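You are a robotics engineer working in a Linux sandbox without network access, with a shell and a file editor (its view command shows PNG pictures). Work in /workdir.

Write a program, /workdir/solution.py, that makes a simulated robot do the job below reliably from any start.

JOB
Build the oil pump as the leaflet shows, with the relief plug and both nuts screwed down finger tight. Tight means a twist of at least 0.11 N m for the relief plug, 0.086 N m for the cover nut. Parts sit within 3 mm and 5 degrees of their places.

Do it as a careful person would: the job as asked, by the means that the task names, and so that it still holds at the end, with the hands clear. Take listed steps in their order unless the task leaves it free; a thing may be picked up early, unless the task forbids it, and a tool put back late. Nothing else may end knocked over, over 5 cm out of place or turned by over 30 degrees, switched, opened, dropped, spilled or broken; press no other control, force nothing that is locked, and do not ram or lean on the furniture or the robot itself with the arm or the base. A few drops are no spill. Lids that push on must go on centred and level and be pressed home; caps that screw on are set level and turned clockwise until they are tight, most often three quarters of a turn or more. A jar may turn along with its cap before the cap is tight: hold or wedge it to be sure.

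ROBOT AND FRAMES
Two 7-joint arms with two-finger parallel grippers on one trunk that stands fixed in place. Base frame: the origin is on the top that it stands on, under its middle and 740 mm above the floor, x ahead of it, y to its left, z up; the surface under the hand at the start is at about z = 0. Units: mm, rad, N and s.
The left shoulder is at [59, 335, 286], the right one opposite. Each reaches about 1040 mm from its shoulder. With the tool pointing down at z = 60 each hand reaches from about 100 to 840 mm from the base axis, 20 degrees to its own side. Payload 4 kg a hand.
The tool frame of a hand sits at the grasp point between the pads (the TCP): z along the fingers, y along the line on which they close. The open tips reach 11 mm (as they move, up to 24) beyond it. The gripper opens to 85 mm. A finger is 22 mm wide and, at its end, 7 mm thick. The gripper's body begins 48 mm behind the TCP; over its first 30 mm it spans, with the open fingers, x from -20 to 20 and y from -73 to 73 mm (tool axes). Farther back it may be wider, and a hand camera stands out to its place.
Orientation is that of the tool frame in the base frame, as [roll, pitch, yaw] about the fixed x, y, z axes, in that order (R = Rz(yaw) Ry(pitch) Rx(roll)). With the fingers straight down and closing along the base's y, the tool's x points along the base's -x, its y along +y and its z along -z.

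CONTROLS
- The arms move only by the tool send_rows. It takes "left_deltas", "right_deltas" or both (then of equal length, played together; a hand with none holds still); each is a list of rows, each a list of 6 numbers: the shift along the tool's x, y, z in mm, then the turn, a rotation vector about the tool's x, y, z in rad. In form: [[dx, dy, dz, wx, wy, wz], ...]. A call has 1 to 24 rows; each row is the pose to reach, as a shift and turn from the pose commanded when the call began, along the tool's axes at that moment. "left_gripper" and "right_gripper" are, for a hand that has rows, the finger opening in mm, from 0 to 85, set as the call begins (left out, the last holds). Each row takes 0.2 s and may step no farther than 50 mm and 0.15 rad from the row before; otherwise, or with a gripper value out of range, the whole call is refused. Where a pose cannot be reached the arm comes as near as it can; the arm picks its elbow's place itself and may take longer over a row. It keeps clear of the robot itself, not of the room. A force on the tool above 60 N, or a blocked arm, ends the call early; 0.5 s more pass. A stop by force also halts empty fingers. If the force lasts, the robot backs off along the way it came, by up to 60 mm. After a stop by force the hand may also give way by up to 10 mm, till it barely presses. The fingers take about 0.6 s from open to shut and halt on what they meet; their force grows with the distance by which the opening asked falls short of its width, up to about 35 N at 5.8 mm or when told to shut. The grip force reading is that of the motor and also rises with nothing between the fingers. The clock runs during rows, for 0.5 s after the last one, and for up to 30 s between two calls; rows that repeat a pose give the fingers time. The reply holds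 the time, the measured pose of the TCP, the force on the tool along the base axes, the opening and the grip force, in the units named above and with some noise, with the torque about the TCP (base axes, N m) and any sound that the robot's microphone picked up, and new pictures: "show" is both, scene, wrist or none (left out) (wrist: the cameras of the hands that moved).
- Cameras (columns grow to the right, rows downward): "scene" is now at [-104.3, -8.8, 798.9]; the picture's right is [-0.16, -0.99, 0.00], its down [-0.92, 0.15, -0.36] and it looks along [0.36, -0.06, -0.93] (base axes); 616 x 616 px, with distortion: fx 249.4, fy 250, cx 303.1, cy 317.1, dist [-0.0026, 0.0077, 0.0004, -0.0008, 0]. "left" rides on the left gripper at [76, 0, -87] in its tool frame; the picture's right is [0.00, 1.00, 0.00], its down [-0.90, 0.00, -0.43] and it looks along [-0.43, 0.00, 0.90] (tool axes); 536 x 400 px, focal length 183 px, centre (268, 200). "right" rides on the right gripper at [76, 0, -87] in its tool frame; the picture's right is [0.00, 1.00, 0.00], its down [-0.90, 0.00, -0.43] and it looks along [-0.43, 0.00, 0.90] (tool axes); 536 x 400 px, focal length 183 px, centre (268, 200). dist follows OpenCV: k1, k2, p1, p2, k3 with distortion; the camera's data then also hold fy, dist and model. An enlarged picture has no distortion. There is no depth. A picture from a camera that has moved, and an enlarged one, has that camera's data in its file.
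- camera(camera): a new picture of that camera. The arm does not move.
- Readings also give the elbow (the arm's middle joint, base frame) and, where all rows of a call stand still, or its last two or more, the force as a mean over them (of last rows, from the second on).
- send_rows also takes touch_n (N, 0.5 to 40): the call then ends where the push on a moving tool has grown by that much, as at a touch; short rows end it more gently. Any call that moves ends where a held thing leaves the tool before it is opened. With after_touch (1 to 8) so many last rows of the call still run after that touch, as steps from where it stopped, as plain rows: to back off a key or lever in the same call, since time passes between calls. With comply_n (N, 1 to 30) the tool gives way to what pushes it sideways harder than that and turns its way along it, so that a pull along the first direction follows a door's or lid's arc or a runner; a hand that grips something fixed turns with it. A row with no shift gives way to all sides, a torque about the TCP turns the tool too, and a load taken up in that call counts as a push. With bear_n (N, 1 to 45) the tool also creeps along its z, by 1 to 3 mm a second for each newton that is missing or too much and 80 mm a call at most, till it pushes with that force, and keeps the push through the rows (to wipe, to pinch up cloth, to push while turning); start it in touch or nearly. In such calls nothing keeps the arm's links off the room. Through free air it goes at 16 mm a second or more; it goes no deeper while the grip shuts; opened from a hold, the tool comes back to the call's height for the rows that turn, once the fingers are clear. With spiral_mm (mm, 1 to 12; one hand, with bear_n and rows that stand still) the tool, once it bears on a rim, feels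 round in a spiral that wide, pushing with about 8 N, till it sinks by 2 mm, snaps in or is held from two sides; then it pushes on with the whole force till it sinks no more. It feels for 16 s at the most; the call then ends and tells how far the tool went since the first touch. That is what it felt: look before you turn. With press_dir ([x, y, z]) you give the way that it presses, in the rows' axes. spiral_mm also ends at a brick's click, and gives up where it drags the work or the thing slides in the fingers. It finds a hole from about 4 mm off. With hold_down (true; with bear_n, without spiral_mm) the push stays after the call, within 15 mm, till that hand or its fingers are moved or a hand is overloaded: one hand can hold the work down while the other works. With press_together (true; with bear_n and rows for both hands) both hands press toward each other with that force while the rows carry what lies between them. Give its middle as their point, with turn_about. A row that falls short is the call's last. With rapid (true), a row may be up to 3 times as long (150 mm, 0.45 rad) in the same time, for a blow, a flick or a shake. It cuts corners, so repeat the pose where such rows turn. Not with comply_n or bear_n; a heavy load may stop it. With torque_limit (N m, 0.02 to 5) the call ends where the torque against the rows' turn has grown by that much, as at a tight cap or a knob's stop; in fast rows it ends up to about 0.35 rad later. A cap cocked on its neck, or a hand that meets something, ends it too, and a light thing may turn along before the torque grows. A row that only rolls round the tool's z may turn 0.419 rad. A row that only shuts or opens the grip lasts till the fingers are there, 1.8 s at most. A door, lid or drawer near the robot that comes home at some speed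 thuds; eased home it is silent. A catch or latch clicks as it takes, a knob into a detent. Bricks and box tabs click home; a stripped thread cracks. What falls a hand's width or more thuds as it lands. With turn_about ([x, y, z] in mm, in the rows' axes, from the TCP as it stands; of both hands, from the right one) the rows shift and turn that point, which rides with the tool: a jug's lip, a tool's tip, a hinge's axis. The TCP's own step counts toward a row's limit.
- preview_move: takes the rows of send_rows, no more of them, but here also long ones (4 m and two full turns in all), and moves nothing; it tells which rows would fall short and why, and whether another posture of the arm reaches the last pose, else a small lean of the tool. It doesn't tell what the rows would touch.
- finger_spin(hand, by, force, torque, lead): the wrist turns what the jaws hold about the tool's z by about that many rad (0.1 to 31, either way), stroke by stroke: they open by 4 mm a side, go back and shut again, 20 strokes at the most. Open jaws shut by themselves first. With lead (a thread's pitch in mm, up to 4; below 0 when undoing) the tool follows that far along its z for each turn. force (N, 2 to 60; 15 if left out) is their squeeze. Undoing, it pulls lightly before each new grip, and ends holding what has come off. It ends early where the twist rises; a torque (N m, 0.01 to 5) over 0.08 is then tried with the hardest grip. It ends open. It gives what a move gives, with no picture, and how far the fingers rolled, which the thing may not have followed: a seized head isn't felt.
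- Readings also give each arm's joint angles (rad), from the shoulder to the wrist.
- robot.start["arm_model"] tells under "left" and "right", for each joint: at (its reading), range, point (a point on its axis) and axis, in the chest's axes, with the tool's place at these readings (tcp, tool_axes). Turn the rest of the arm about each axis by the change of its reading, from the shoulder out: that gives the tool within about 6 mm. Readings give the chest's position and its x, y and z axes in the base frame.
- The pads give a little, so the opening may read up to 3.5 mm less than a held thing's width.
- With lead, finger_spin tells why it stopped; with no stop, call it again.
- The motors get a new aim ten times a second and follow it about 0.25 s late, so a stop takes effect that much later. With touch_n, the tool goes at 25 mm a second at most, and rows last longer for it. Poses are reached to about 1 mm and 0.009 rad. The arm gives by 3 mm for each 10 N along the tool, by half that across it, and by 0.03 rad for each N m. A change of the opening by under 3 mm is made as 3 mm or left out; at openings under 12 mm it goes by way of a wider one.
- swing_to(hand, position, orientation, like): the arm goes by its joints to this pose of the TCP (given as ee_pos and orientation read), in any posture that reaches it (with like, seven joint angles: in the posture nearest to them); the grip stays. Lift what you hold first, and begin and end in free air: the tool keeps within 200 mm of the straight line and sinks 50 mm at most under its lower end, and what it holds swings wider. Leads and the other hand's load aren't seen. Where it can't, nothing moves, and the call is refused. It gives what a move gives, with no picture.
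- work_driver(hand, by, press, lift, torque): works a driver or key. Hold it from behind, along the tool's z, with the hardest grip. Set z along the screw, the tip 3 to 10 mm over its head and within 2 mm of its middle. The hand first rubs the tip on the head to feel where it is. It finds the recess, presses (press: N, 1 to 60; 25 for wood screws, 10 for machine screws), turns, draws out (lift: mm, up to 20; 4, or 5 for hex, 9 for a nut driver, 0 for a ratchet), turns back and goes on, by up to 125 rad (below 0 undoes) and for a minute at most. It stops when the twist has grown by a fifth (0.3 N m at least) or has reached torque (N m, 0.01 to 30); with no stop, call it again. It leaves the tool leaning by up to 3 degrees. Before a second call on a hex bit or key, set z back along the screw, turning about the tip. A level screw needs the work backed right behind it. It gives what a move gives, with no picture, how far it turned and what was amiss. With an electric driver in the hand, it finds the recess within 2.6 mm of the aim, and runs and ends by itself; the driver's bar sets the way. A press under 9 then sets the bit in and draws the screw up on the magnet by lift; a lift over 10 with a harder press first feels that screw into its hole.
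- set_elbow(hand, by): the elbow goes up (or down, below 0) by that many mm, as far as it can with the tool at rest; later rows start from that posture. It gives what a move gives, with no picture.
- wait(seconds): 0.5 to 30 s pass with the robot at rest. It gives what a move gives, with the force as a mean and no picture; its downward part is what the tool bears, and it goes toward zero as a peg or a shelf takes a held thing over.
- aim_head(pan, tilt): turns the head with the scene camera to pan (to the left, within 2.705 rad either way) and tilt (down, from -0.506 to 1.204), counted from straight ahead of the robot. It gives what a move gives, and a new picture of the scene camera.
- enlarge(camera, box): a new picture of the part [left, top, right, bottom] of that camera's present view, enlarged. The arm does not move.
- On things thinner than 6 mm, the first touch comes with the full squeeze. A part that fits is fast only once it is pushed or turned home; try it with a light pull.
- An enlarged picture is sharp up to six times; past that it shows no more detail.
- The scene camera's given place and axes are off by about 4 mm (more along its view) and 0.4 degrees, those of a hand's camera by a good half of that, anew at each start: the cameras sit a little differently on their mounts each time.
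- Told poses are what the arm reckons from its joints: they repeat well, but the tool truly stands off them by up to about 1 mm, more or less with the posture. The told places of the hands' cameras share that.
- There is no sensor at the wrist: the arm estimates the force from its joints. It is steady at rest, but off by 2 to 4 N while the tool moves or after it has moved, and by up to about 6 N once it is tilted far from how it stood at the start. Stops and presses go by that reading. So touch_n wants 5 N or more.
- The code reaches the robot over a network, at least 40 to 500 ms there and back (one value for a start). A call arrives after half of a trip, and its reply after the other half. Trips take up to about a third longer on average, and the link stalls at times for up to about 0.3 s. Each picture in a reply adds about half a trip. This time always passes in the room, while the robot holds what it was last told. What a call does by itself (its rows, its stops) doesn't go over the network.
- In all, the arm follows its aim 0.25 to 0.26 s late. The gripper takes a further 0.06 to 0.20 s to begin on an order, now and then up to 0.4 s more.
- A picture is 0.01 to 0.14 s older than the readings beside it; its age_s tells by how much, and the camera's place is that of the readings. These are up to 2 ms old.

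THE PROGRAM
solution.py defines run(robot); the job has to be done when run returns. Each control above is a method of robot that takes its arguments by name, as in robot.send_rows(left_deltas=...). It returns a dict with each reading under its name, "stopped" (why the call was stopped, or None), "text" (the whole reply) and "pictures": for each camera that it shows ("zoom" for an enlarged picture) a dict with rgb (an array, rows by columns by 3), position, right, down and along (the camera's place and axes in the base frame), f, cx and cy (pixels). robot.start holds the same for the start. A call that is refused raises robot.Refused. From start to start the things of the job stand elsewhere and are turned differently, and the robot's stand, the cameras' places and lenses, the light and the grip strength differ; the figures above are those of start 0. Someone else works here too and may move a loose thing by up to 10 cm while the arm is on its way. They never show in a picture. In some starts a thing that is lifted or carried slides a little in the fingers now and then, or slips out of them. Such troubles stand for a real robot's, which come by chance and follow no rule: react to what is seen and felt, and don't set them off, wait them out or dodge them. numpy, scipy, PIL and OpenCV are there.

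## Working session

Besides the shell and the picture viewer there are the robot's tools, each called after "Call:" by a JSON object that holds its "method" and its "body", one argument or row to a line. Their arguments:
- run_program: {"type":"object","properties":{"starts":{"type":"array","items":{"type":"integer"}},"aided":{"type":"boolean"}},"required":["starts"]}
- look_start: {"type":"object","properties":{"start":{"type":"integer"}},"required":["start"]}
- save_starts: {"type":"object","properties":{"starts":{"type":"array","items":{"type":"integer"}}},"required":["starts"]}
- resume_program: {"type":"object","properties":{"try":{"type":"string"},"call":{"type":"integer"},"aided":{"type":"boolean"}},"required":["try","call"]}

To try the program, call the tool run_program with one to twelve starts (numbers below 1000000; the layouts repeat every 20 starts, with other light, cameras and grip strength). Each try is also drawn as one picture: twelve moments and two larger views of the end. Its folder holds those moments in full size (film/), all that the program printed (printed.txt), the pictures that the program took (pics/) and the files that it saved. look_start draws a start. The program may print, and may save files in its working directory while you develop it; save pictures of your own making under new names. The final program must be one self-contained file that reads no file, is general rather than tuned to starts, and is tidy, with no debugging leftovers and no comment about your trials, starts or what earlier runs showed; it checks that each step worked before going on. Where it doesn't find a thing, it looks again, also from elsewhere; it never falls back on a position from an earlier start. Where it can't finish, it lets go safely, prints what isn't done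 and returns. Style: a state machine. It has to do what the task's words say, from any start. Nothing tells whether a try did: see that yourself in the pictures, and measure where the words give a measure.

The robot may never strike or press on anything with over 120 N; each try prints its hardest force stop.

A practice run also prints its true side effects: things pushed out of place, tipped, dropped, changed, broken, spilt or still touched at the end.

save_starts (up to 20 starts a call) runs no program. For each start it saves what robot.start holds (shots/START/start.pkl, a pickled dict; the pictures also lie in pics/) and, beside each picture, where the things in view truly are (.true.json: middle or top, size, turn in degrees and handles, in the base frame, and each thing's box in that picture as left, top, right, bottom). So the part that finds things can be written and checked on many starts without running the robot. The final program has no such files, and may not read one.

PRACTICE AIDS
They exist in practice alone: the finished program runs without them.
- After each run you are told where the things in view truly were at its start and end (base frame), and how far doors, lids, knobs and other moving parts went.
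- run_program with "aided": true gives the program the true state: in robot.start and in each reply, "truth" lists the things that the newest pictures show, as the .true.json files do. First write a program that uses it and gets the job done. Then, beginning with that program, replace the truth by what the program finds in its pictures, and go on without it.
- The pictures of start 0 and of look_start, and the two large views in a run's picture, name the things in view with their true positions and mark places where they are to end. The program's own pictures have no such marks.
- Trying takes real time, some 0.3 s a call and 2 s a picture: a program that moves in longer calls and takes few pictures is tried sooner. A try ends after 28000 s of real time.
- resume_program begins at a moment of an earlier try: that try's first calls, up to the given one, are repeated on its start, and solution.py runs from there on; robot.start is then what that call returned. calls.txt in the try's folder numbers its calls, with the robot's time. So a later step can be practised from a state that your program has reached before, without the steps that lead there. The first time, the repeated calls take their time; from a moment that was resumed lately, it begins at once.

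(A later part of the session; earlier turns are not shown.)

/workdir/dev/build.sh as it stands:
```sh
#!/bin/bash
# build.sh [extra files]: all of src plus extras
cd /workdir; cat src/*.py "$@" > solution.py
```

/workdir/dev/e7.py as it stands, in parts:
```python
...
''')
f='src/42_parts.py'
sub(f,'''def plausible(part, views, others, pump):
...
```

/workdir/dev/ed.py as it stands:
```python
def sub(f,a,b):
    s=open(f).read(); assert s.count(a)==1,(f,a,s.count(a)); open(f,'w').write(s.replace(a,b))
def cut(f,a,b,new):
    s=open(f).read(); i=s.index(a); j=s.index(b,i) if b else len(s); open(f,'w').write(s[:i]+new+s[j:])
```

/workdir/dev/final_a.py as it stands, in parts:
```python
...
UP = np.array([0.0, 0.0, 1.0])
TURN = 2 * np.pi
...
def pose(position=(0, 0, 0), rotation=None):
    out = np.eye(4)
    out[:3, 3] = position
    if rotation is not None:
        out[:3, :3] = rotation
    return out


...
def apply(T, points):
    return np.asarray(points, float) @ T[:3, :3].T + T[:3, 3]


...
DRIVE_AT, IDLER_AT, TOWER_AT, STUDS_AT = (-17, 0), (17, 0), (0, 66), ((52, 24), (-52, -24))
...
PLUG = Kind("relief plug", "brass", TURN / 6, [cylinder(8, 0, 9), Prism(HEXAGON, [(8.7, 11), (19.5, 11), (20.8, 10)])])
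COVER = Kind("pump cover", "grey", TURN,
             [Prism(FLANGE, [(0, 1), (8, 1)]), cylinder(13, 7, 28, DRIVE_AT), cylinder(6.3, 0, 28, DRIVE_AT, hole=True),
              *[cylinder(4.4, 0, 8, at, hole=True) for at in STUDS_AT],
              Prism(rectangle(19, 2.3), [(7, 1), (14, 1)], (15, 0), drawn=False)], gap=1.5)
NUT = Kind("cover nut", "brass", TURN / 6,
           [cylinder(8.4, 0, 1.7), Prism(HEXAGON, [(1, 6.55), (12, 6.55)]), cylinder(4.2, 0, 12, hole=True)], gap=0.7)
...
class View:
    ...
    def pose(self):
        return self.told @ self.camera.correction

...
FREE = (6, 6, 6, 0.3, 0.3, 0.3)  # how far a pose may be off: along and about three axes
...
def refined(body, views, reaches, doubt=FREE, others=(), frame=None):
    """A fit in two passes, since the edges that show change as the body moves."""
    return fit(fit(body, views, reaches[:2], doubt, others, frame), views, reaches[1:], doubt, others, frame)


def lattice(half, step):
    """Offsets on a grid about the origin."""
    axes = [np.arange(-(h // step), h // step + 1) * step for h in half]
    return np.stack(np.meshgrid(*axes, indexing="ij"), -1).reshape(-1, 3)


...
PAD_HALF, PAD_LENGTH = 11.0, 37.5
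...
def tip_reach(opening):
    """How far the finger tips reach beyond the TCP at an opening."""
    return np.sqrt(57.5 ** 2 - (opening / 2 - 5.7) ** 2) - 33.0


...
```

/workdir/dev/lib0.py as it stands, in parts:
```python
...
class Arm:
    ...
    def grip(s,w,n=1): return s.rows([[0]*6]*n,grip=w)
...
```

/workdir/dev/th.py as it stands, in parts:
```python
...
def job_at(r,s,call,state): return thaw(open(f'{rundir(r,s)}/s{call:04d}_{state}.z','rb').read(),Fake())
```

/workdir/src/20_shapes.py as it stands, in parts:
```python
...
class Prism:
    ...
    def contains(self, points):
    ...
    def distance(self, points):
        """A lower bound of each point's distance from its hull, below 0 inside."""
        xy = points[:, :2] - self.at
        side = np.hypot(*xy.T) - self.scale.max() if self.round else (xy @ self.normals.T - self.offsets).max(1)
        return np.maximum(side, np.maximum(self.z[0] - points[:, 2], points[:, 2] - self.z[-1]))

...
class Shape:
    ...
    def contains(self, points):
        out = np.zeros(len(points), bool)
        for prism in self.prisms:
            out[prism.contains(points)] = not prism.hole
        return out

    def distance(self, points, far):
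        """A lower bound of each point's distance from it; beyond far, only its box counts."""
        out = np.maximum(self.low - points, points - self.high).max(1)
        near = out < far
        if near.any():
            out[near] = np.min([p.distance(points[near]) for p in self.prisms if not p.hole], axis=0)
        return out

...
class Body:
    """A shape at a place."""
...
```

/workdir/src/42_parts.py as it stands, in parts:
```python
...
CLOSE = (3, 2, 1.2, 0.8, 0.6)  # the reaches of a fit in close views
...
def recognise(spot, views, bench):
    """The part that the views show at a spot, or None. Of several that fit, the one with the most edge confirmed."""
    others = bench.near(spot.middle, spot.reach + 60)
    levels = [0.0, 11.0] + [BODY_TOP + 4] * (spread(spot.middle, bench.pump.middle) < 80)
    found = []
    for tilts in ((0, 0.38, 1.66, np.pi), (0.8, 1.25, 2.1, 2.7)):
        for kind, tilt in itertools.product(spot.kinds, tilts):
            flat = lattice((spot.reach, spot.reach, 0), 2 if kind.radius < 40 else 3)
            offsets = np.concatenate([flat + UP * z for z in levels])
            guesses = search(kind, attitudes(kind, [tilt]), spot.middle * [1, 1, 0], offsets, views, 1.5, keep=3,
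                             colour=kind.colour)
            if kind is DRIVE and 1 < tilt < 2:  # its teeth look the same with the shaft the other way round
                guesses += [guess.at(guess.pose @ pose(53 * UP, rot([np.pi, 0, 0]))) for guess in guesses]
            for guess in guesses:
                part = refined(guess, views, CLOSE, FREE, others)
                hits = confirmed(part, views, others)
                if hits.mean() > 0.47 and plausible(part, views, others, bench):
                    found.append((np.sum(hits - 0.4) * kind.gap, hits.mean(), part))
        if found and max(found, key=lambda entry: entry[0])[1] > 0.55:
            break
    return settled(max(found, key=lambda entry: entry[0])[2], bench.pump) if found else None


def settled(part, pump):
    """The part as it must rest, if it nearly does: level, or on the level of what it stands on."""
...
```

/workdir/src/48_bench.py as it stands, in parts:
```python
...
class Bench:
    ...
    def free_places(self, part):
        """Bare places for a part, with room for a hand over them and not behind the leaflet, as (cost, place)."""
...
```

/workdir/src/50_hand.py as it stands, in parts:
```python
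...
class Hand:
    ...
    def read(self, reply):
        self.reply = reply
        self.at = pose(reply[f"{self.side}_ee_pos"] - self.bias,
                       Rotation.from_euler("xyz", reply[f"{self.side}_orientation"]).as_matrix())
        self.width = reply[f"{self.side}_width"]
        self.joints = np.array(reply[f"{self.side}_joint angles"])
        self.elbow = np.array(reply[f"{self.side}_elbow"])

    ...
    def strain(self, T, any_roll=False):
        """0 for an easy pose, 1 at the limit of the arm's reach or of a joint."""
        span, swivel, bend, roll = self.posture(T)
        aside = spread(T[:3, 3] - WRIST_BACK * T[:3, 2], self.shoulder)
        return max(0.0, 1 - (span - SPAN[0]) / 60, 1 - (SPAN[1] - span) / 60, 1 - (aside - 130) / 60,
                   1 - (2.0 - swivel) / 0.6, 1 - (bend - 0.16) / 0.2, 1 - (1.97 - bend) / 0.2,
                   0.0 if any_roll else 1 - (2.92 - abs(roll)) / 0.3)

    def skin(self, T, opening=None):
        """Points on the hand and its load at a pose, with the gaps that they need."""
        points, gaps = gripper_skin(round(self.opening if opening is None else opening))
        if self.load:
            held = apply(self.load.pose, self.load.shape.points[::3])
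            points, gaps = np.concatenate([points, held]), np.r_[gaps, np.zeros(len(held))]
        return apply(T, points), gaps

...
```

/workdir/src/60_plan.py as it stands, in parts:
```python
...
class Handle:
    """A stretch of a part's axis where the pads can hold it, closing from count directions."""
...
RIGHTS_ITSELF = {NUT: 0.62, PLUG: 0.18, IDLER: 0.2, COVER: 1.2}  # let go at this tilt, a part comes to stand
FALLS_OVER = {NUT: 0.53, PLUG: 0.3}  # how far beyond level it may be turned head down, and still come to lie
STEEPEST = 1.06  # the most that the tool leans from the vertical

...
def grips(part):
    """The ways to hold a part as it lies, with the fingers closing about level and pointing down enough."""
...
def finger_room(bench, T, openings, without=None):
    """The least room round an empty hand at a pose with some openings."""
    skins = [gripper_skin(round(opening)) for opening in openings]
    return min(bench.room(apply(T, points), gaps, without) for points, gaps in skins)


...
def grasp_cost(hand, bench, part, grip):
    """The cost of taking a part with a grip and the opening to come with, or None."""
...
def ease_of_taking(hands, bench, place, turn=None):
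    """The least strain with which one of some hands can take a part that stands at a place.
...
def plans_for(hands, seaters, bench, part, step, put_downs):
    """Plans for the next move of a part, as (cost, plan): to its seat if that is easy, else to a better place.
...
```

```bash
cd /workdir && sed -n 1,290p src/70_job.py
```

```text
# ----------------------------------------------------------------------------- the job

HEAD_AIMS = ((0.0, 1.1), (0.45, 1.0), (-0.45, 1.0))
# Where a part may lie on the pump without its colour standing out: on the blue plate, or on the body.
HIDEOUTS = ([(SPRING, (x, y, PLATE_TOP + 16)) for x, y in ((48, 62), (-48, 62), (60, -25), (-60, 10))]
            + [(kind, (x, 0, BODY_TOP + 12)) for kind in (DRIVE, IDLER, SPRING, COVER) for x in (-30, 30)])
MOST_EFFORTS = 16  # how often things may go wrong or a part be put down, in one step
IN_TOWER = (PLUNGER, SPRING)  # these end deep in the bore, where only their tops show
TWISTS = {IDLER: 0.12, COVER: 0.03}  # how far these are turned to and fro to find the teeth or the studs


class State(Enum):
    START = auto()
    SURVEY = auto()
    MAP = auto()
    CALIBRATE = auto()
    FIND = auto()
    SEARCH = auto()
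    CHOOSE = auto()
    DRAG = auto()
    GRASP = auto()
    CARRY = auto()
    SET_DOWN = auto()
    SEAT = auto()
    SCREW = auto()
    UNSCREW = auto()
    PUSH_HOME = auto()
    CHECK = auto()
    RECOVER = auto()
    FINISH = auto()
    END = auto()


class Job:
    """The state machine. Each state is the method of its name, and returns the next state."""

    def __init__(self, robot):
        self.robot = robot
        self.state = State.START
        self.hands = [Hand(robot, side) for side in ("left", "right")]
        self.hand = None  # the hand at work; any other is parked
        self.scene = Camera(robot, "scene")
        self.bench = Bench([hand.shoulder for hand in self.hands])
        self.steps = list(STEPS)  # those that are still to do
        self.head_aims = itertools.cycle(HEAD_AIMS)
        self.overview = []  # the newest views of the scene camera: a wide one, then enlarged ones
        self.spots = []  # where a part may be
        self.searches = []  # places to look over from above; None for a new survey
        self.plan = self.target = None
        self.failed = []  # the grasps that have failed in this step, as (hand, pose)
        self.at_seat = False  # whether the part of this step was last known to be at its seat
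        self.felt_home = False  # whether it has been felt to be tight, or level with the tower's rim
        self.tight = False  # whether the plunger has stayed high in its bore
        self.put_downs = 0  # how often in a row the part has been put down
        self.efforts = 0

    @property
    def step(self):
        return self.steps[0]

    @property
    def bearing(self):
        return FIRM if self.tight and self.step.at == TOWER_AT else BEARING

    def run(self):
        while self.state is not State.END:
            if self.efforts > MOST_EFFORTS:
                self.state = State.FINISH
            try:
                self.state = getattr(self, self.state.name.lower())()
            except (Trouble, self.robot.Refused) as trouble:
                self.note_trouble(trouble)
                self.state = State.END if self.state is State.FINISH else State.RECOVER
        undone = ", ".join(step.kind.name for step in self.steps)
        print(f"Not done: {undone}." if undone else "The pump is built.")

    # ------------------------------------------------------------------------- getting to know the bench

    def start(self):
        for hand in self.hands:
            hand.move(at_height(hand.aim, 400))
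        for hand in sorted(self.hands, key=lambda hand: -abs(hand.at[1, 3])):
            hand.swing_to(hand.parking)
        return State.SURVEY

    def survey(self):
        """Takes pictures of the whole bench, with the arms out of the way."""
        self.use(None)
        pan, tilt = next(self.head_aims)
        place = camera_pose(self.robot.aim_head(pan=pan, tilt=tilt)["pictures"]["scene"])
        arms = [piece for hand in self.hands for piece in hand.outline()]
        arms += [piece for body in self.bench.robot for piece in body.pieces()]
        wide = self.scene.enlarge(place, np.array([330.0, 0, 0]), 800, arms)
        self.scene.learn_bench(wide, lattice((150, 500, 0), 10) + [270, 0, 0])
        if not any(hand.calibrated for hand in self.hands):
            quality, pump = find_pump(wide)
            if quality < 0.3:
                raise Trouble("the pump is not in view")
            self.bench.pump = pump
        middles = [apply(self.bench.pump.pose, [x, y, 0]) for x in (-320, 20, 360) for y in (-100, 220)]
        self.overview = [wide] + [self.scene.enlarge(place, middle, 225, arms) for middle in middles]
        return State.MAP

    def map(self):
        """Finds what stands round the pump in the pictures of the survey."""
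        bench, (wide, *tiles) = self.bench, self.overview
        bench.leaflet = find_leaflet(wide, bench.pump, bench.leaflet)[1] or bench.leaflet
        bench.holders = find_holders(tiles, bench.pump.middle, [body for body in (bench.pump, bench.leaflet) if body])
        bench.take_in(wide, 11000)
        if not all(hand.calibrated for hand in self.hands):
            return State.CALIBRATE
        self.note_spots(tiles)
        return State.FIND

    def calibrate(self):
        """Measures the pump with each hand's camera, which tells how that camera and the scene camera sit."""
        bench = self.bench
        for hand in [hand for hand in self.hands if not hand.calibrated]:
            middle = ball(apply(bench.pump.pose, [0, 10, 45]))
            views = self.views_of(middle, 90, 4, hand, distance=110, without=bench.pump)
            bare = grown(bench.bare, -4) & (np.linalg.norm(bench.cells - bench.pump.middle, axis=2) < 300)
            hand.camera.learn_bench(hand.look(bench.pump.middle, 400), bench.cells[bare])
            pump = calibrate(bench.pump, views)
            if support(pump, views) < 0.5:
                raise Trouble(f"the {hand.side} camera does not make out the pump")
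            if any(other.calibrated for other in self.hands):
                hand.bias = pump.middle - bench.pump.middle
                hand.aim = hand.at = shifted(hand.at, -hand.bias)
            else:
                told = self.overview[0].told
                self.scene.correction = inverse(told) @ pump.pose @ inverse(bench.pump.pose) @ told
                fit(pump, self.overview[1:], (4, 3, 2, 1.5, 1), FIXED, camera_doubt=HEAD_DOUBT)
                bench.pump = pump
            hand.calibrated = True
        self.search_round(bench.pump.middle)
        return State.MAP

    # ------------------------------------------------------------------------- finding the parts

    def find(self):
        """Looks closely at the likeliest spot, till all parts that are still needed are known."""
        bench, missing = self.bench, self.missing()
        self.spots = [spot for spot in self.spots if set(spot.kinds) & missing and not bench.accounts_for(spot.middle)]
        if not self.spots:
            return State.SEARCH if missing else State.CHOOSE
        spot = max(self.spots, key=self.promise)
        self.spots = [other for other in self.spots
                      if other.kinds != spot.kinds or spread(other.middle, spot.middle) > 14]
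        radius = max(kind.radius for kind in spot.kinds) + spot.reach + 8
        part = recognise(spot, self.views_of(ball(spot.middle), radius, 3), bench)
        if part:
            bench.parts = [other for other in bench.parts if spread(other.middle, part.middle) > 8] + [part]
            self.look_round(part.middle)
        return State.FIND

    def search(self):
        """Looks over another piece of the bench for the parts that are missing."""
        if not self.searches:
            return State.CHOOSE if any(part.shape is self.step.kind for part in self.bench.parts) else State.FINISH
        place = self.searches.pop(0)
        if place is None:
            return State.SURVEY
        if isinstance(place, Spot):
            self.spots.append(place)
        else:
            self.note_spots(self.views_of(ball(place), 150, 1, distance=200, slant=0.0))
        return State.FIND

    def missing(self):
        known = [part.shape for part in self.bench.parts]
        needed = [step.kind for step in self.steps]
        return {kind for kind in needed if known.count(kind) < needed.count(kind)}

    def promise(self, spot):
        """The cover comes first, since its pieces look like gears; then likely spots near the hand."""
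        way = spread(spot.middle, self.hand.at[:3, 3]) if self.hand else 0.0
        return (COVER in spot.kinds) + spot.merit - way / 2000

    def note_spots(self, views):
        self.spots += [spot for view in views for spot in spots_in(view, self.bench, self.missing())]

    def search_round(self, point, first=()):
        """Sets out the search: some places, then all round the pump, the nearest to a point first."""
        pump = self.bench.pump
        hideouts = [Spot((kind,), apply(pump.pose, place), 1.0, 36.0) for kind, place in HIDEOUTS]
        places = [place for place in lattice((340, 510, 0), 170) + pump.middle * [1, 1, 0]
                  if place[0] > 60 and spread(place, pump.middle) < 540]
        places.sort(key=lambda place: spread(place, point))
        self.searches = [*first, None, *hideouts, *places, None]

    def look_again(self, kind, point):
        """Sets out the search for a part that has just been left at a point."""
        self.spots.append(Spot((kind,), point, 2.0, 20.0))
        self.search_round(point, [point])

    # ------------------------------------------------------------------------- moving a part

    def choose(self):
        """Chooses the hand, the grip and the place for the next move of a part."""
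        bench, step = self.bench, self.step
        upright = bench.pump.pose @ pose([*step.at, 95], downward(0))
        seaters = [hand for hand in self.hands if not step.lead or hand.strain(upright, any_roll=True) < 1]
        ranked = [(hand, float(hand is not self.hand)) for hand in self.hands]

        def untried(plan):
            return not any(hand is plan.hand and apart(T, plan.grasp) < 45 for hand, T in self.failed)

        options = []
        for part in [part for part in bench.parts if part.shape is step.kind]:
            entries = plans_for(ranked, seaters, bench, part, step, self.put_downs)
            options += itertools.islice((entry for entry in entries if untried(entry[1])), 1)
        if not options:
            self.note_trouble(f"there is no way to take the {step.kind.name} as it lies")
            return State.PUSH_HOME if self.at_seat and step.kind in IN_TOWER else State.DRAG
        self.plan = min(options, key=lambda entry: entry[0])[1]
        return State.GRASP

    def drag(self):
        """Draws a part that can't be taken to where there is more room. It is then looked for anew."""
        bench = self.bench
        part = next(part for part in bench.parts if part.shape is self.step.kind)
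        choices = [] if self.step.entered(part, bench.pump) else drags(self.hands, bench, part)
        for _, (hand, start, way) in itertools.islice(choices, 0, 20, 5):
            self.use(hand)
            over = shifted(start, 3 * UP)
            if travel(hand, bench, backed(over, HOVER), 0.0, then=[start, shifted(start, way)]):
                if not hand.move(over, 8, rest=2, touch_n=8):
                    hand.press([hand.aim] * 5)
                    hand.press(hand.path(hand.aim, shifted(hand.aim, way), 2.5))
                hand.move(backed(hand.aim, HOVER), 15)
                self.look_again(part.shape, part.middle + 0.7 * way)
                break
        bench.parts.remove(part)
        if not self.searches:
            self.search_round(part.middle)
        return State.FIND

    def grasp(self):
        """Makes sure that the part is still there, and takes it."""
        bench, plan, hand, name = self.bench, self.plan, self.plan.hand, self.step.kind.name
        self.use(hand)
        self.failed.append((hand, plan.grasp))  # till it has worked
        if not travel(hand, bench, backed(plan.grasp, HOVER), plan.opening, then=[plan.grasp]):
            return State.CHOOSE
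        bench.parts.remove(plan.part)
        expected = plan.part.middle
        view = hand.look(expected, plan.part.shape.radius + 12)
        quality, plan.part = best_fit([plan.part], [view], CLOSE, RESTING, bench.near(expected, 80))
        if quality < 0.45 or spread(plan.part.middle, expected) > 2.0:
            raise Trouble(f"the {name} is not where it was")
        near = backed(plan.grasp, HOVER - 10)
        if hand.follow(hand.path(hand.aim, near) + hand.path(near, plan.grasp, 10), rest=3, touch_n=8):
            raise Trouble(f"the fingers met something on their way to the {name}")
        aside = (inverse(plan.grasp) @ hand.at)[:3, 3] * [1, 0, 1]
        hand.set_fingers(0)
        if not -4.0 < hand.width - plan.grip.width < 2.5:
            hand.set_fingers(plan.opening)
            raise Trouble(f"the fingers did not close on the {name}")
        self.failed.pop()
        hand.load = plan.part.at(shifted(inverse(plan.grip.tool), -aside))
        if self.step.lead and self.step.entered(plan.part, bench.pump) and hand.is_fast():
            return State.UNSCREW if self.felt_home else State.SCREW
        return State.CARRY

    def carry(self):
        """Takes the part to just over its seat, or over the place where it is to be put down."""
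        hand, self.at_seat, self.felt_home = self.hand, False, False
        targets, to_tool = list(itertools.islice(self.plan.targets, 8)), inverse(hand.load.pose)
        for by_way_of_parking in (False, True):
            if by_way_of_parking:
                park(hand, self.bench)
            for _, self.target in targets:
                over = at_height(self.target, self.step.hover) if self.plan.seats else shifted(self.target, 15 * UP)
                end = at_height(self.target, self.step.let_go) if self.plan.seats else self.target
                if travel(hand, self.bench, over @ to_tool, then=[end @ to_tool]):
                    return State.SEAT if self.plan.seats else State.SET_DOWN
        self.failed.append((hand, self.plan.grasp))
        raise Trouble(f"there is no way to carry the {self.step.kind.name} on")

    def set_down(self):
        """Puts the part down on the bench, to be taken anew."""
        hand, part = self.hand, self.plan.part.at(self.target)
        self.look_at_load(hand.held.middle)
        for _ in range(3):  # the force reading can tell of a touch in free air
            if hand.held.lowest > part.lowest + 4:
                hand.bring(shifted(self.target, 0.3 * UP), 5)
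        if hand.held.lowest > part.lowest + 8:
            raise Trouble(f"something is in the way under the {part.shape.name}")
        self.let_go()
        self.efforts += 1
```

```bash
cd /workdir && sed -n 290,530p src/70_job.py; cat dev/e8.py; cat dev/th.py; cat dev/x_cover.py
```

```text
        self.efforts += 1
        self.put_downs += 1
        self.look_again(part.shape, part.middle)
        return State.FIND

    # ------------------------------------------------------------------------- fitting a part

    def seat(self):
        """Lowers the part into its seat; a threaded one is given its first turn."""
        hand, step = self.hand, self.step
        for _ in range(3):
            home = self.line_up()
            hand.move(at_height(home, step.entry + 2.5) @ inverse(hand.load.pose), 8, rest=2)
            self.at_seat = True
            entered = self.start_thread() if step.lead else self.insert(home)
            if entered or not hand.holding:
                break
            hand.move(shifted(hand.aim, UP * (step.hover - hand.held.pose[2, 3])), 10, rest=3)
        else:
            raise Trouble(f"the {step.kind.name} does not go in")
        if step.lead and hand.holding:
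            return State.SCREW
        self.let_go()
        return State.CHECK

    def line_up(self):
        """Measures the part and the pump in one picture and brings them in line. Returns the part's pose at home."""
        hand, bench, step = self.hand, self.bench, self.step
        for _ in range(3):
            view = self.look_at_load(at_height(self.target, step.rim)[:3, 3])
            pump = fit(bench.pump, [view], (1.5, 1.0, 0.6), NEARLY_FIXED, [hand.held] + bench.seated, self.target)
            home = pump.pose @ inverse(bench.pump.pose) @ self.target
            over = at_height(home, step.hover)
            if apart(hand.held.pose, over) < 5:
                break
            hand.move(over @ inverse(hand.load.pose), 10, rest=3)
        return home

    def look_at_load(self, point):
        """A view of the load and of a point under it. Notes how the load sits in the fingers."""
        hand, held = self.hand, self.hand.held
        view = hand.look((held.middle + point) / 2, max(held.shape.radius + 20, 55))
        quality, held = find_in_hand(hand, view, self.bench.near(point, 80))
        if not hand.holding:
            raise Trouble(f"the {held.shape.name} has left the fingers")
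        if quality > 0.35:
            hand.load = held.at(inverse(hand.at) @ held.pose)
        return view

    def insert(self, home):
        """Pushes the part down as far as the fingers can follow, feeling for the way if it meets an edge."""
        hand, step = self.hand, self.step

        def push():
            way = hand.held.pose[2, 3] - step.let_go
            if way > 0 and hand.holding:
                hand.press([hand.aim] * min(int(way / 3) + 6, 24), self.bearing)
            return hand.held.pose[2, 3] < step.inside or not hand.holding

        if push():
            return True
        if step.kind in IN_TOWER:
            for turn in np.arange(7) * 2.4:
                foot = hand.held.pose[2, 3]
                clear = at_height(home, foot + 5 if foot < step.inside + 4 else step.entry + 4)
                hand.move(shifted(clear, 0.7 * level(turn)) @ inverse(hand.load.pose), 8, rest=2)
                if push():
                    return True
            return hand.held.pose[2, 3] < step.inside + 4
        if step.kind in TWISTS:
            axis = apply(hand.held.pose, [*HANDLES[step.kind][0].at, 0])
            hand.press([about(axis, UP * TWISTS[step.kind] * np.sin(t)) @ hand.aim for t in np.linspace(0, TURN, 21)])
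            if push():
                return True
        hand.press([hand.aim] * 3, spiral_mm=3)
        return push()

    def start_thread(self):
        """Sets the part on its thread, turns it half round and tries it with a light pull."""
        hand = self.hand
        hand.press([hand.aim] * 5, self.bearing)
        turns = np.arange(1, 15) / 14 * min(3.5, 2.8 - hand.roll_sign * hand.joints[6])
        hand.press([hand.aim @ pose(rotation=rot(UP * turn)) for turn in turns], self.bearing)
        return hand.is_fast()

    def screw(self):
        """Turns the part till it is tight. If the hand strays, it is set back on the part's axis between turns."""
        hand, step = self.hand, self.step
        start, way = hand.at, hand.held.pose[2, 3] - step.home
        for turns in range(1, 11):
            ended = hand.spin(TURN, step.lead, step.torque)
            self.felt_home = "twist" in ended
            if ended:
                break
            upright = rot(swing(hand.at[:3, 2], start[:3, 2])) @ hand.at[:3, :3]
            on_axis = pose(start[:3, 3] - UP * min(turns * step.lead, way), upright)
            if apart(hand.at, on_axis) > 3:
                hand.move(on_axis, 4, rest=2)
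        if not self.felt_home:
            self.failed.append((hand, hand.at))
        self.let_go()
        return State.CHECK

    def unscrew(self):
        """Takes off a part that has got tight before it is home, to set it on anew."""
        hand, step = self.hand, self.step
        for _ in range(4):
            hand.spin(-24.0, -step.lead)
            if hand.width < self.plan.grip.width + 2.5:
                return State.CARRY
        self.let_go()
        raise Trouble(f"the {step.kind.name} does not come off")

    def push_home(self):
        """Rubs and pushes the top of a part that stands out of the tower with the shut fingers."""
        hand, part = self.hand, self.bench.parts[-1]
        top = np.r_[self.target[:2, 3], part.pose[2, 3] + part.shape.high[2]]
        poses = [pose(top + UP * (tip_reach(0) + 14), downward(turn)) for turn in np.arange(12) * TURN / 12]
        poses.sort(key=lambda T: apart(hand.aim, T) + 1000 * hand.strain(T))
        if any(travel(hand, self.bench, T, 0.0) for T in poses[:3]):
            hand.press([hand.aim] * 8)
            hand.press([shifted(hand.aim, 2 * np.sin(turn / 4) * level(turn)) for turn in np.linspace(0, 2 * TURN, 24)])
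            hand.press([hand.aim] * 12, FIRM)
            self.felt_home = hand.at[2, 3] - tip_reach(0) < TOWER_TOP + 3
            hand.move(backed(hand.aim, HOVER), 15)
        if not self.felt_home:
            self.note_trouble(f"the {part.shape.name} can't be pushed in")
            return State.CHOOSE
        self.bench.parts.remove(part)
        return State.CHECK

    def check(self):
        """Looks whether the part is home."""
        bench, step, self.at_seat = self.bench, self.step, False
        part = Body(step.kind, at_height(self.target, step.home))
        upper = apply(part.pose, step.kind.points[step.kind.points[:, 2] > step.kind.middle[2]][::5])
        others, radius = bench.things(), step.kind.radius + 12
        standing = part.at(at_height(self.target, step.entry))  # the hand keeps clear of this, in case it isn't home
        bench.seated.append(standing)
        try:
            if step.kind in IN_TOWER:
                views = self.views_of(upper, radius, 1, self.hand, without=standing, slant=0.0)
                views += self.views_of(ball(standing.pose[:3, 3]), radius, 1, self.hand, without=standing)
            else:
                views = self.views_of(upper, radius, 2, self.hand, without=standing)
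        finally:
            bench.seated.remove(standing)
        quality, part = find_in_seat(step, part.pose, views, others)
        foot = part.pose[2, 3]
        if step.kind.colour == "grey":  # like the pump, whose own edges make a poor or too deep a fit
            present = quality > 0.5 and foot > step.home - 4
        else:
            present = quality > 0.3 and colour_share(part, views, others) > 0.4
        if not present:
            raise Trouble(f"the {step.kind.name} is not in its seat")
        if step.kind in IN_TOWER:  # level with the rim will do, since the next part drives it on
            home = self.felt_home or foot + step.kind.high[2] < TOWER_TOP - 3
        else:
            home = foot < step.home + 2.5 and (self.felt_home or not step.lead)
        if not home:
            self.note_trouble(f"the {step.kind.name} is not home")
            bench.parts.append(part)
            self.at_seat = True
            return State.PUSH_HOME if step.kind in IN_TOWER and foot < step.let_go + 4 else State.CHOOSE
        if step.kind is PLUNGER:
            self.tight = foot > step.home + 12
        bench.seated.append(part.at(at_height(part.pose, step.home)))
        self.steps.pop(0)
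        self.efforts, self.put_downs, self.failed, self.felt_home = 0, 0, [], False
        return State.FIND if self.steps else State.FINISH

    # ------------------------------------------------------------------------- when things go wrong, and the end

    def recover(self):
        """Puts a part that is still held back where it was; else parks the hand and looks for the part."""
        hand = self.hand
        if not all(hand.calibrated for hand in self.hands):
            return State.SURVEY
        if hand and hand.holding:
            self.plan.seats, self.plan.targets = False, iter([(0.0, self.plan.part.pose)])
            return State.CARRY
        if hand:
            if hand.load and self.plan.seats and spread(hand.held.middle, self.target[:3, 3]) < 80:
                self.at_seat = True  # it may have fallen in
            hand.load = None
            self.search_round(hand.at[:3, 3], [hand.at[:3, 3] * [1, 1, 0]])
            self.use(None)
        return State.CHECK if self.at_seat else State.FIND

    def finish(self):
        """Sets down what is still held, and parks the hands."""
        if self.hand and self.hand.holding:
            held = self.hand.held
            self.hand.bring(shifted(held.pose, -UP * held.lowest), 10)
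            self.let_go()
        self.use(None)
        return State.END

    # ------------------------------------------------------------------------- shared by the states

    def note_trouble(self, trouble):
        print(f"Trouble: {trouble}")
        self.efforts += 1
        self.put_downs = 0

    def use(self, hand):
        """Parks the hand at work, unless it is the one that is wanted and its arm is in a good posture."""
        if self.hand and (self.hand is not hand or hand.wound_up):
            park(self.hand, self.bench)
        self.hand = hand

    def let_go(self):
        hand = self.hand
        hand.set_fingers(self.plan.grip.width + RELEASE)
        hand.load = None
        hand.move(backed(hand.aim, HOVER), 15)

    def look_round(self, point):
        """If something unknown may stand near a point, takes a wide view of it with the hand at work."""
        if self.hand.calibrated and self.bench.risk(point + lattice((140, 140, 0), 20)):
            self.bench.take_in(self.hand.look(point, 400))

    def views_of(self, points, radius, count, hand=None, **options):
        """Views of some points from different sides, by a given hand or else by the one that is best placed."""
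        def ease(hand):
            return next(viewpoints(hand, self.bench, points, **options), (np.inf,))[0] + (hand is not self.hand)

        self.use(hand or min(self.hands, key=ease))
        views = []
        for _ in range(count):
            choices = itertools.islice(viewpoints(self.hand, self.bench, points, views, **options), 0, 40, 5)
            if any(travel(self.hand, self.bench, T, 85.0) for _, T in choices):
                views.append(self.hand.look(points.mean(0), radius))
                self.look_round(points.mean(0))
        if not views:
            raise Trouble("no hand gets a view of the place")
        return views


def run(robot):
    Job(robot).run()
exec(open('dev/ed.py').read())
f='src/60_plan.py'
sub(f,'''           COVER: [Handle(8, 28, 26, 24, at=DRIVE_AT)],
''','''           COVER: [Handle(8, 28, 26, 24, at=DRIVE_AT), Handle(0, 8, 80.2, 2, TURN / 4, firm=False)],
''')
sub(f,'''RIGHTS_ITSELF = {NUT: 0.62, PLUG: 0.18, IDLER: 0.2}  # the tilt from which a part that is let go comes to stand
''','''RIGHTS_ITSELF = {NUT: 0.62, PLUG: 0.18, IDLER: 0.2, COVER: 1.2}  # let go at this tilt, a part comes to stand
''')
sub(f,'''        opening = grip.width + 2 * slack
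''','''        opening = min(grip.width + 2 * slack, 85.0)
''')
"""thaw(run,start,call,state) -> job with a fake robot"""
exec(open('dev/off.py').read())
import io,zlib
np.set_printoptions(precision=2,suppress=True,linewidth=200)
_h=open('dev/hook.py').read(); exec(_h[_h.index('def thaw'):_h.index('def _keep')])
class Fake:
    class Refused(Exception): pass
    def preview_move(s,**k): return dict(text='ok')
def job_at(r,s,call,state): return thaw(open(f'{rundir(r,s)}/s{call:04d}_{state}.z','rb').read(),Fake())

def experiment(j):
    drops=list(DROPS); seat=Job.seat
    def dropping(self):
        if self.step.kind is not COVER or not drops: return seat(self)
        h=self.hand; x,y,z,turn=drops.pop(0)
        T=self.bench.pump.pose@pose([x,y,z],rot(UP*turn))
        h.move(at_height(h.held.pose,z)@inverse(h.load.pose),10); h.move(T@inverse(h.load.pose),10,rest=2)
        h.set_fingers(50); h.robot.wait(seconds=1.0); h.move(backed(h.aim,20),10); h.set_fingers(0); self.efforts=0
        log('DROPPED',x,y,z,turn); raise Trouble('dropped on purpose')
    Job.seat=dropping
    j.steps=[j.steps[0],STEPS[5]]; j.state=State.SEAT; j.run()
```

```bash
cd /workdir && dev/build.sh && cat > dev/t26.py <<'EOF'
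exec(open('dev/th.py').read())
j=job_at(57,246,258,'choose'); b=j.bench
part=[p for p in b.parts if p.shape is COVER or p.shape.name=='pump cover'][0]
print(part.pose, part.lowest)
part=Body(COVER,part.pose); b.parts=[p for p in b.parts if p.shape.name!='pump cover']+[part]
import collections
why=collections.Counter()
for g in grips(part):
    if g.width<30: continue
    lean=round(np.degrees(np.arccos(-g.tool[2,2])))
    T=part.pose@g.tool
    for hand in j.hands:
        pads = lattice((PAD_HALF, 0, 12), 2) + UP * (tip_reach(g.width) - 11)
        faces = np.concatenate([pads + [0, side * (g.width / 2 + 1), 0] for side in (-1, 1)])
        if hand.strain(T)>=1: w='strain'
        elif part.shape.contains(apply(g.tool,faces)).any(): w='faces'
        elif finger_room(b,T,(85,g.width),part)<1: w='room'
        else:
            pts,gaps=hand.skin(T,85); d=(part.distance(pts)-gaps).min()
            if 2*d<1: w='self %.0f'%d
            elif grasp_cost(hand,b,part,g) is None: w='pose'
            else: w='ok'
        why[lean,hand.side,w]+=1
for k in sorted(why): print(k,why[k])
EOF
python3 dev/t26.py
```

```text
[[  0.59  -0.79  -0.14 356.98]
 [ -0.78  -0.61   0.14 243.47]
 [ -0.2    0.03  -0.98  26.66]
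 [  0.     0.     0.     1.  ]] 0.0
(120, 'left', 'strain') 18
(120, 'right', 'strain') 18
(135, 'left', 'room') 10
(135, 'left', 'strain') 30
(135, 'right', 'room') 20
(135, 'right', 'strain') 20
(150, 'left', 'room') 20
(150, 'left', 'strain') 20
(150, 'right', 'pose') 20
(150, 'right', 'room') 20
(165, 'left', 'ok') 20
(165, 'left', 'room') 20
(165, 'right', 'ok') 20
(165, 'right', 'room') 20
(180, 'left', 'ok') 10
(180, 'left', 'pose') 10
(180, 'right', 'ok') 10
(180, 'right', 'pose') 10
```

```bash
cd /workdir && cat > dev/e12.py <<'EOF'
exec(open('dev/ed.py').read())
f='src/60_plan.py'
sub(f,'''           COVER: [Handle(8, 28, 26, 24, at=DRIVE_AT), Handle(0, 8, 80.2, 2, TURN / 4, firm=False)],
''','''           COVER: [Handle(8, 28, 26, 24, at=DRIVE_AT),
                   *[Handle(0, 8, 80.2, 2, TURN / 4, (x, 0), firm=False) for x in (-18, 18)]],
''')
sub(f,'''COVER: 1.2}''','''COVER: 1.32}''')
sub(f,'''FALLS_OVER = {NUT: 0.53, PLUG: 0.3}  # how far beyond level it may be turned head down, and still come to lie
''','''FALLS_OVER = {NUT: 0.53, PLUG: 0.3, COVER: 1.5}  # turned head down so far beyond level, it still comes to lie
''')
f='src/42_parts.py'
sub(f,'''    return settled(max(found, key=lambda entry: entry[0])[2], bench.pump) if found else None
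''','''    if not found:
        return None
    return settled(refined(max(found, key=lambda entry: entry[0])[2], views, CLOSE, FREE, others), bench.pump)
''')
EOF
python3 dev/e12.py && dev/build.sh && python3 dev/t26.py && cat > dev/t27.py <<'EOF'
exec(open('dev/th.py').read())
import time
for call in (258,276):
    j=job_at(57,246,call,'choose'); b=j.bench
    part=[p for p in b.parts if p.shape.name=='pump cover'][0]
    t=time.time()
    for cost,plan in itertools.islice(plans_for([(h,0.0) for h in j.hands], j.hands, b, part, j.step, 0),3):
        c,T=next(plan.targets)
        print(round(cost,1),plan.hand.side,plan.seats,plan.grip.width,'lean',round(np.degrees(np.arccos(-plan.grip.tool[2,2]))),'to',T[:3,3],'tilt',round(np.degrees(np.arccos(T[2,2]))))
    print(time.time()-t)
EOF
python3 dev/t27.py
```

```text
[[  0.59  -0.79  -0.14 356.98]
 [ -0.78  -0.61   0.14 243.47]
 [ -0.2    0.03  -0.98  26.66]
 [  0.     0.     0.     1.  ]] 0.0
(120, 'left', 'strain') 32
(120, 'right', 'strain') 32
(135, 'left', 'room') 18
(135, 'left', 'strain') 54
(135, 'right', 'room') 36
(135, 'right', 'strain') 36
(150, 'left', 'room') 31
(150, 'left', 'strain') 39
(150, 'right', 'pose') 16
(150, 'right', 'room') 34
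(150, 'right', 'strain') 20
(165, 'left', 'ok') 41
(165, 'left', 'pose') 14
(165, 'left', 'room') 21
(165, 'right', 'ok') 41
(165, 'right', 'pose') 14
(165, 'right', 'room') 21
(180, 'left', 'ok') 29
(180, 'left', 'room') 9
(180, 'right', 'ok') 29
(180, 'right', 'room') 9
9.000594139099121
8.650068283081055
```

```bash
cd /workdir && cat > dev/t28.py <<'EOF'
exec(open('dev/th.py').read())
j=job_at(57,246,258,'choose'); b=j.bench
part=[p for p in b.parts if p.shape.name=='pump cover'][0]
print(COVER.radius, b.pump.middle, b.leaflet.middle, [h.middle for h in b.holders], [(p.shape.name,p.middle) for p in b.parts])
fp=sorted(b.free_places(part),key=lambda e:e[0])
print(len(fp))
for c,p in fp[:20]:
    print(round(c,1),p,[round(ease_of_taking(j.hands,b,p,h*TURN/12),1) for h in range(12)])
EOF
python3 dev/t28.py; ls runs/057_start246 | head -30; ls runs/057_start246/film
```

```text
75.88240934392482 [219.2  130.89  39.5 ] [433.62 -85.   132.5 ] [array([166.94, -66.23,  11.  ]), array([195.46, 346.21,  13.  ])] [('relief plunger', array([124.31,  72.62,  10.  ])), ('relief plug', array([ 273.93, -146.  ,   10.4 ])), ('cover nut', array([ 157.84, -209.59,    6.  ])), ('relief spring', array([107.15, 186.49,  16.  ])), ('cover nut', array([89.13, 18.44,  6.  ])), ('pump cover', array([354.95, 245.43,  12.95]))]
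3
3.1 [540. 360.   0.] [inf, inf, inf, inf, np.float64(1.0), inf, inf, inf, inf, inf, inf, inf]
3.1 [540. 320.   0.] [inf, inf, inf, inf, inf, inf, inf, inf, inf, inf, inf, inf]
3.1 [540. 280.   0.] [inf, inf, inf, inf, inf, inf, inf, inf, inf, inf, inf, inf]
calls.txt
film
film.png
log.txt
pics
printed.txt
s0202_seat.z
s0208_check.z
s0215_choose.z
s0215_find.z
s0231_check.z
s0244_find.z
s0248_find.z
s0258_choose.z
s0258_drag.z
s0258_find.z
s0266_find.z
s0276_choose.z
s0276_drag.z
s0276_find.z
s0285_find.z
s0295_choose.z
s0295_drag.z
s0295_find.z
s0304_find.z
s0314_choose.z
s0314_drag.z
s0314_find.z
s0323_find.z
s0333_choose.z
00_401s.png
01_446s.png
02_469s.png
03_523s.png
04_584s.png
05_616s.png
06_687s.png
07_726s.png
08_805s.png
09_898s.png
10_945s.png
11_1011s.png
```

```bash
cd /workdir && ls runs | tail -32; cat dev/hook.py; cat dev/lg.sh
```

```text
051_start216
051_start218
052_start220
052_start221
052_start224
052_start225
052_start226
052_start227
052_start228
052_start229
052_start232
052_start235
052_start237
052_start239
053_start242
053_start243
053_start244
053_start246
053_start247
053_start249
053_start250
053_start251
053_start253
053_start254
053_start256
053_start258
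054_start243
054_start246
054_start249
055_start246
056_start246
057_start246

# ---- development hooks
import pickle,time,os,traceback
np.set_printoptions(precision=2,suppress=True,linewidth=220)
CLK=[0.0,0]; JOB=[]
def log(*a): open('log.txt','a').write(f'{CLK[0]:6.1f} '+' '.join(f'{x:.2f}' if isinstance(x,float) else str(x) for x in a)+'\n')
VIEWS=[]
_enl=Camera.enlarge
def _enlarge(self,place,point,radius,in_front=()):
    v=_enl(self,place,point,radius,in_front); v.n=len(VIEWS); VIEWS.append(0); return v
Camera.enlarge=_enlarge
def pk(v): return dict(pic={k:x for k,x in v.picture.items() if k!='rgb'},png=cv2.imencode('.png',v.rgb)[1],told=v.told,clear=np.packbits(v.clear),cam=v.camera.name,corr=v.camera.correction,tint=v.camera.bench_tint,n=v.n)
SH={PUMP:'PUMP',LEAFLET:'LEAFLET',GEAR_HOLDER:'GEAR_HOLDER',RELIEF_HOLDER:'RELIEF_HOLDER',DRIVE:'DRIVE',IDLER:'IDLER',PLUNGER:'PLUNGER',SPRING:'SPRING',PLUG:'PLUG',COVER:'COVER',NUT:'NUT'}
def pb(b): return b and (SH[b.shape],b.pose)
def pbench():
    b=JOB[0].bench; return dict(pump=pb(b.pump),leaflet=pb(b.leaflet),holders=[pb(x) for x in b.holders],parts=[pb(x) for x in b.parts],seated=[pb(x) for x in b.seated],unknown=np.packbits(b.unknown),bare=np.packbits(b.bare))
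def dump(tag,views,bodies,**more):
    pickle.dump(dict(tag=tag,views=[pk(v) for v in views],bodies=[pb(b) for b in bodies],bench=pbench(),**more),open(f'v{views[0].n:03d}_{tag}.pkl','wb'))
def deg(R): return np.degrees(rotvec(R))
def desc(b): return b and f'{b.shape.name.split()[-1]} {b.middle} t{np.degrees(np.arccos(np.clip(b.axis[2],-1,1))):.0f}'
_read=Hand.read
def _rd(self,reply):
    _read(self,reply); CLK[0]=reply['clock']
    for k in reply:
        if any(w in k for w in('sound','hear','left the','micro')): log('  !!',k,reply[k])
Hand.read=_rd
def _reaches(self,poses):
    some = [poses[int(k)] for k in np.linspace(0, len(poses) - 1, min(len(poses), 24))]
    t=self.robot.preview_move(**{f"{self.side}_deltas": self.rows(some)})["text"]
    if 'fall short' in t: log('  PREVIEW',poses[-1][:3,3],t[:260].replace('\n',' '))
    return 'fall short' not in t
Hand.reaches=_reaches
_send=Hand.send
def _sd(self,poses,opening=None,**o):
    e=_send(self,poses,opening,**o)
    if e or o or self.load or opening==0:
        d=inverse(poses[-1])@self.at; x=[f'{k}: {v}' for k,v in self.reply.items() if not k.startswith(('left_','right_','chest','head','text','clock','pictures','truth','stopped','left joints','right joints'))]
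        foot=apply(inverse(JOB[0].bench.pump.pose),self.held.pose[:3,3]) if self.load else self.at[:3,3]
        log('   send',len(poses),','.join(o),'foot' if self.load else 'at',foot,'err',d[:3,3],deg(d[:3,:3]),'w',float(self.width),'F',np.array(self.reply[f'{self.side}_ft_force']),(e or '').replace('the force on the tool changed by as much as was asked','TOUCH').split('; the comm')[0][:120],*x)
    return e
Hand.send=_sd
_tr=travel
def travel(hand,bench,goal,opening=None,then=()):
    a=hand.at[:3,3].round(); ok=_tr(hand,bench,goal,opening,then)
    if ok:
        wrist=hand.at[:3,3]-WRIST_BACK*hand.at[:3,2]; span=np.linalg.norm(wrist-hand.shoulder); line=(wrist-hand.shoulder)/span; along=(span**2+UPPER_ARM**2-FOREARM**2)/(2*span)
        e=hand.shoulder+along*line+np.sqrt(max(UPPER_ARM**2-along**2,1))*unit(UP-line*line[2])
        log('   travel',hand.side,JOB[0].state.name,a,hand.at[:3,3].round(),hand.joints,hand.elbow.round(),'off',round(np.linalg.norm(e-hand.elbow)))
    return ok
_sw=Hand.swing_to
def _swing(self,T):
    j=self.joints; t=CLK[0]; _sw(self,T); log('   swing',self.side,j,'->',self.joints,float(CLK[0]-t))
Hand.swing_to=_swing
_spin=Hand.spin
def _sp(self,*a):
    r=_spin(self,*a); log('   spin',a,'foot',apply(inverse(JOB[0].bench.pump.pose),self.held.pose[:3,3]),'tilt',float(np.degrees(np.arccos(-self.at[2,2]))),'w',float(self.width),self.reply.get('fingers rolled'),self.reply.get('strokes'),self.reply['stopped'],self.joints,self.elbow.round()); return r
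Hand.spin=_sp
_rec=recognise
def recognise(spot,views,bench):
    b=_rec(spot,views,bench); log('  spot',views[0].n,spot.kinds[0].name.split()[-1],spot.middle,float(spot.merit),'->',desc(b),support(b,views,bench.near(b.middle,80)) if b else '')
    dump('rec',views,[b],spot=([SH[k] for k in spot.kinds],spot.middle,spot.merit,spot.reach)); return b
_cal=calibrate
def calibrate(p,views):
    b=_cal(p,views); c=views[0].camera.correction; log('  cal',views[0].n,b.pose[:3,3],float(np.degrees(heading(b.pose[:3,0]))),support(b,views),c[:3,3],deg(c[:3,:3])); dump('cal',views,[b]); return b
_fih=find_in_hand
def find_in_hand(hand,view,others):
    q,b=_fih(hand,view,others); h=hand.held; A=hand.at[:3,:3]
    log('  in hand',view.n,q,support(h,[view],others),'shift',(b.middle-h.middle)@A,'turn',deg(b.pose[:3,:3]@h.pose[:3,:3].T)@A); dump('hand',[view],[b,h],at=hand.at,width=hand.width); return q,b
_fis=find_in_seat
def find_in_seat(step,home,views,others):
    q,b=_fis(step,home,views,others); d=inverse(JOB[0].bench.pump.pose)@b.pose
    log('  in seat',views[0].n,q,d[:3,3]-[*step.at,step.home],'turn',deg(b.pose[:3,:3]@home[:3,:3].T),'colour',colour_share(b,views,others)); dump('seat',views,[b],home=home,step=STEPS.index(step)); return q,b
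_bf=best_fit
def best_fit(bodies,views,reaches,doubt,others=(),frame=None):
    q,b=_bf(bodies,views,reaches,doubt,others,frame)
    if doubt is RESTING: log('  hover',views[0].n,q,b.middle-bodies[0].middle,deg(b.pose[:3,:3]@bodies[0].pose[:3,:3].T)); dump('hover',views,[b,bodies[0]])
    return q,b
_fit=fit
def fit(body,views,reaches,doubt=FREE,others=(),frame=None,camera_doubt=None):
    b=_fit(body,views,reaches,doubt,others,frame,camera_doubt)
    if doubt is NEARLY_FIXED: log('  pump',support(b,views,others),(b.pose@inverse(body.pose)@frame-frame)[:3,3],deg(b.pose[:3,:3]@body.pose[:3,:3].T)[2:])
    return b
_ns=Job.note_spots
def _note(self,views):
    n=len(self.spots); _ns(self,views); log('  spots',views[0].n,[(s.kinds[0].name.split()[-1][:5],*map(int,s.middle[:2]),round(float(s.merit),1)) for s in self.spots[n:]][:24]); dump('spots',views,[])
Job.note_spots=_note
def _wrap(name):
    f=getattr(Job,name)
    def g(self):
        if name not in('find','search'): log(name.upper(),self.steps[0].kind.name if self.steps else '',self.hand and self.hand.side)
        try: r=f(self)
        except Exception as e:
            log('TROUBLE',name,repr(e)[:300])
            if not isinstance(e,(Trouble,self.robot.Refused)): log(traceback.format_exc())
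            raise
        if name=='choose':
            p=self.plan; T=p.grasp; log('  plan',p.hand.side,'seat' if p.seats else 'STAGE',desc(p.part),'lean',float(np.degrees(np.arccos(np.clip(-T[2,2],-1,1)))),'w',p.grip.width,float(p.opening),'tips',float(p.grip.corners[:,2].min()))
        return r
    setattr(Job,name,g)
for _s in State:
    if _s is not State.END: _wrap(_s.name.lower())
import io,zlib,base64,copy,sys,types
class Counting:
    def __init__(s,r): s.r=r; s.start=r.start; s.Refused=r.Refused
    def __getattr__(s,k):
        def call(**a):
            out=getattr(s.r,k)(**a); CLK[1]+=1; return out
        return call
def freeze(job):
    m=sys.modules.setdefault(Job.__module__,types.ModuleType('x'))
    for n in('Hand','Camera','Bench','Body','Plan','Grip','Spot'): setattr(m,n,globals()[n])
    class P(pickle.Pickler):
        def persistent_id(s,o):
            if o is job.robot: return 'robot'
            if isinstance(o,Shape): return SH.get(o) or ('POST' if o is POST else 'COLUMN')
            if o is job.overview: return 'list'
            if o is job.head_aims: return 'aims'
            if o is job.bench.cells: return 'cells'
            if isinstance(o,Step): return f'step{STEPS.index(o)}'
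            if isinstance(o,np.ndarray) and o.ndim==3 and o.dtype==np.uint8: return f'zeros{o.shape}'
            if isinstance(o,(Iterator,State)): return 'iter'
    b=io.BytesIO(); P(b).dump(job.__dict__); return zlib.compress(b.getvalue())
def thaw(data,robot):
    class U(pickle.Unpickler):
        def find_class(s,m,n): return globals()[n] if n in('Hand','Camera','Bench','Body','Plan','Grip','Spot') else super().find_class(m,n)
        def persistent_load(s,k):
            if k.startswith('zeros'): return np.zeros(eval(k[5:]),np.uint8)
            if k.startswith('step'): return STEPS[int(k[4:])]
            return dict(robot=robot,list=[],aims=itertools.cycle(HEAD_AIMS),iter=iter(()),cells=Bench([]).cells).get(k,globals().get(k))
    j=Job.__new__(Job); j.failed=[]; j.put_downs=0; j.felt_home=j.tight=False; j.__dict__.update(U(io.BytesIO(zlib.decompress(data))).load()); return j
def _keep(name):
    f=getattr(Job,name)
    def g(self):
        try: open(f's{CLK[1]:04d}_{name}.z','wb').write(freeze(self))
        except Exception as e: log('freeze failed',repr(e))
        return f(self)
    setattr(Job,name,g)
for _s in('find','choose','seat','screw','check','set_down','drag','push_home'): _keep(_s)
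def run(robot):
    t0=time.time(); robot=Counting(robot); first=State.START
    if 'FROZEN' in globals(): j=thaw(base64.b64decode(FROZEN[0]),robot); first=State[FROZEN[1]]; CLK[1]=FROZEN[2]
    else: j=Job(robot)
    JOB.append(j)
    if 'experiment' in globals(): experiment(j)
    else: j.state=first; j.run()
    print(f'clock {CLK[0]:.0f} views {len(VIEWS)} real {time.time()-t0:.0f}')
#!/bin/bash
# lg.sh run start from to : compact log between robot times
awk -v a=${3:-0} -v b=${4:-99999} '$1+0>=a && $1+0<=b' /workdir/runs/$(printf %03d $1)_start$2/log.txt | grep -v -E "freeze|travel|CHOOSE|GRASP|CARRY|SEAT|CHECK|SCREW|send 1  foot" | sed -e 's/bear_n,press_dir/BEAR/' -e 's/err \[[^]]*\] \[[^]]*\]//' -e 's/  */ /g' -e 's/\[ /[/g' | cut -c1-${5:-190}
```

```bash
cd /workdir && for s in 220 221 224 225 232; do echo == $s; grep -n "CHOOSE pump cover" runs/052_start$s/log.txt | head -2; grep "plan .*cover \[" runs/052_start$s/log.txt | head -2;  ls runs/052_start$s | grep choose | tr '\n' ' '; echo; done
```

```text
== 220
173: 563.0 CHOOSE pump cover left
 563.0   plan left seat cover [539.66  77.38  14.  ] t0 lean 0.00 w 26 40.00 tips 11.50
s0128_choose.z s0148_choose.z s0168_choose.z s0193_choose.z s0214_choose.z s0243_choose.z s0265_choose.z s0296_choose.z 
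== 221
194: 666.4 CHOOSE pump cover left
 666.4   plan left seat cover [426.77 234.45  14.  ] t0 lean 0.00 w 26 40.00 tips 11.50
s0139_choose.z s0160_choose.z s0180_choose.z s0203_choose.z s0226_choose.z s0250_choose.z s0279_choose.z s0301_choose.z s0334_choose.z 
== 224
311:1070.1 CHOOSE pump cover right
1070.1   plan left seat cover [523.91 270.5   14.  ] t0 lean 0.00 w 26 40.00 tips 10.00
s0142_choose.z s0163_choose.z s0189_choose.z s0209_choose.z s0229_choose.z s0264_choose.z s0302_choose.z s0325_choose.z s0346_choose.z s0373_choose.z s0396_choose.z s0418_choose.z s0446_choose.z s0470_choose.z s0492_choose.z s0522_choose.z s0543_choose.z 
== 225
240: 733.3 CHOOSE pump cover left
 733.3   plan left seat cover [569.71 284.94  14.  ] t0 lean 0.00 w 26 40.00 tips 11.50
s0127_choose.z s0148_choose.z s0169_choose.z s0196_choose.z s0225_choose.z s0245_choose.z s0268_choose.z s0295_choose.z s0326_choose.z s0352_choose.z s0374_choose.z s0405_choose.z s0426_choose.z 
== 232
208: 675.0 CHOOSE pump cover left
 675.0   plan left seat cover [486.09 366.13  14.  ] t0 lean 0.00 w 26 40.00 tips 11.50
s0129_choose.z s0152_choose.z s0176_choose.z s0199_choose.z s0237_choose.z s0258_choose.z s0287_choose.z s0312_choose.z s0343_choose.z 
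```

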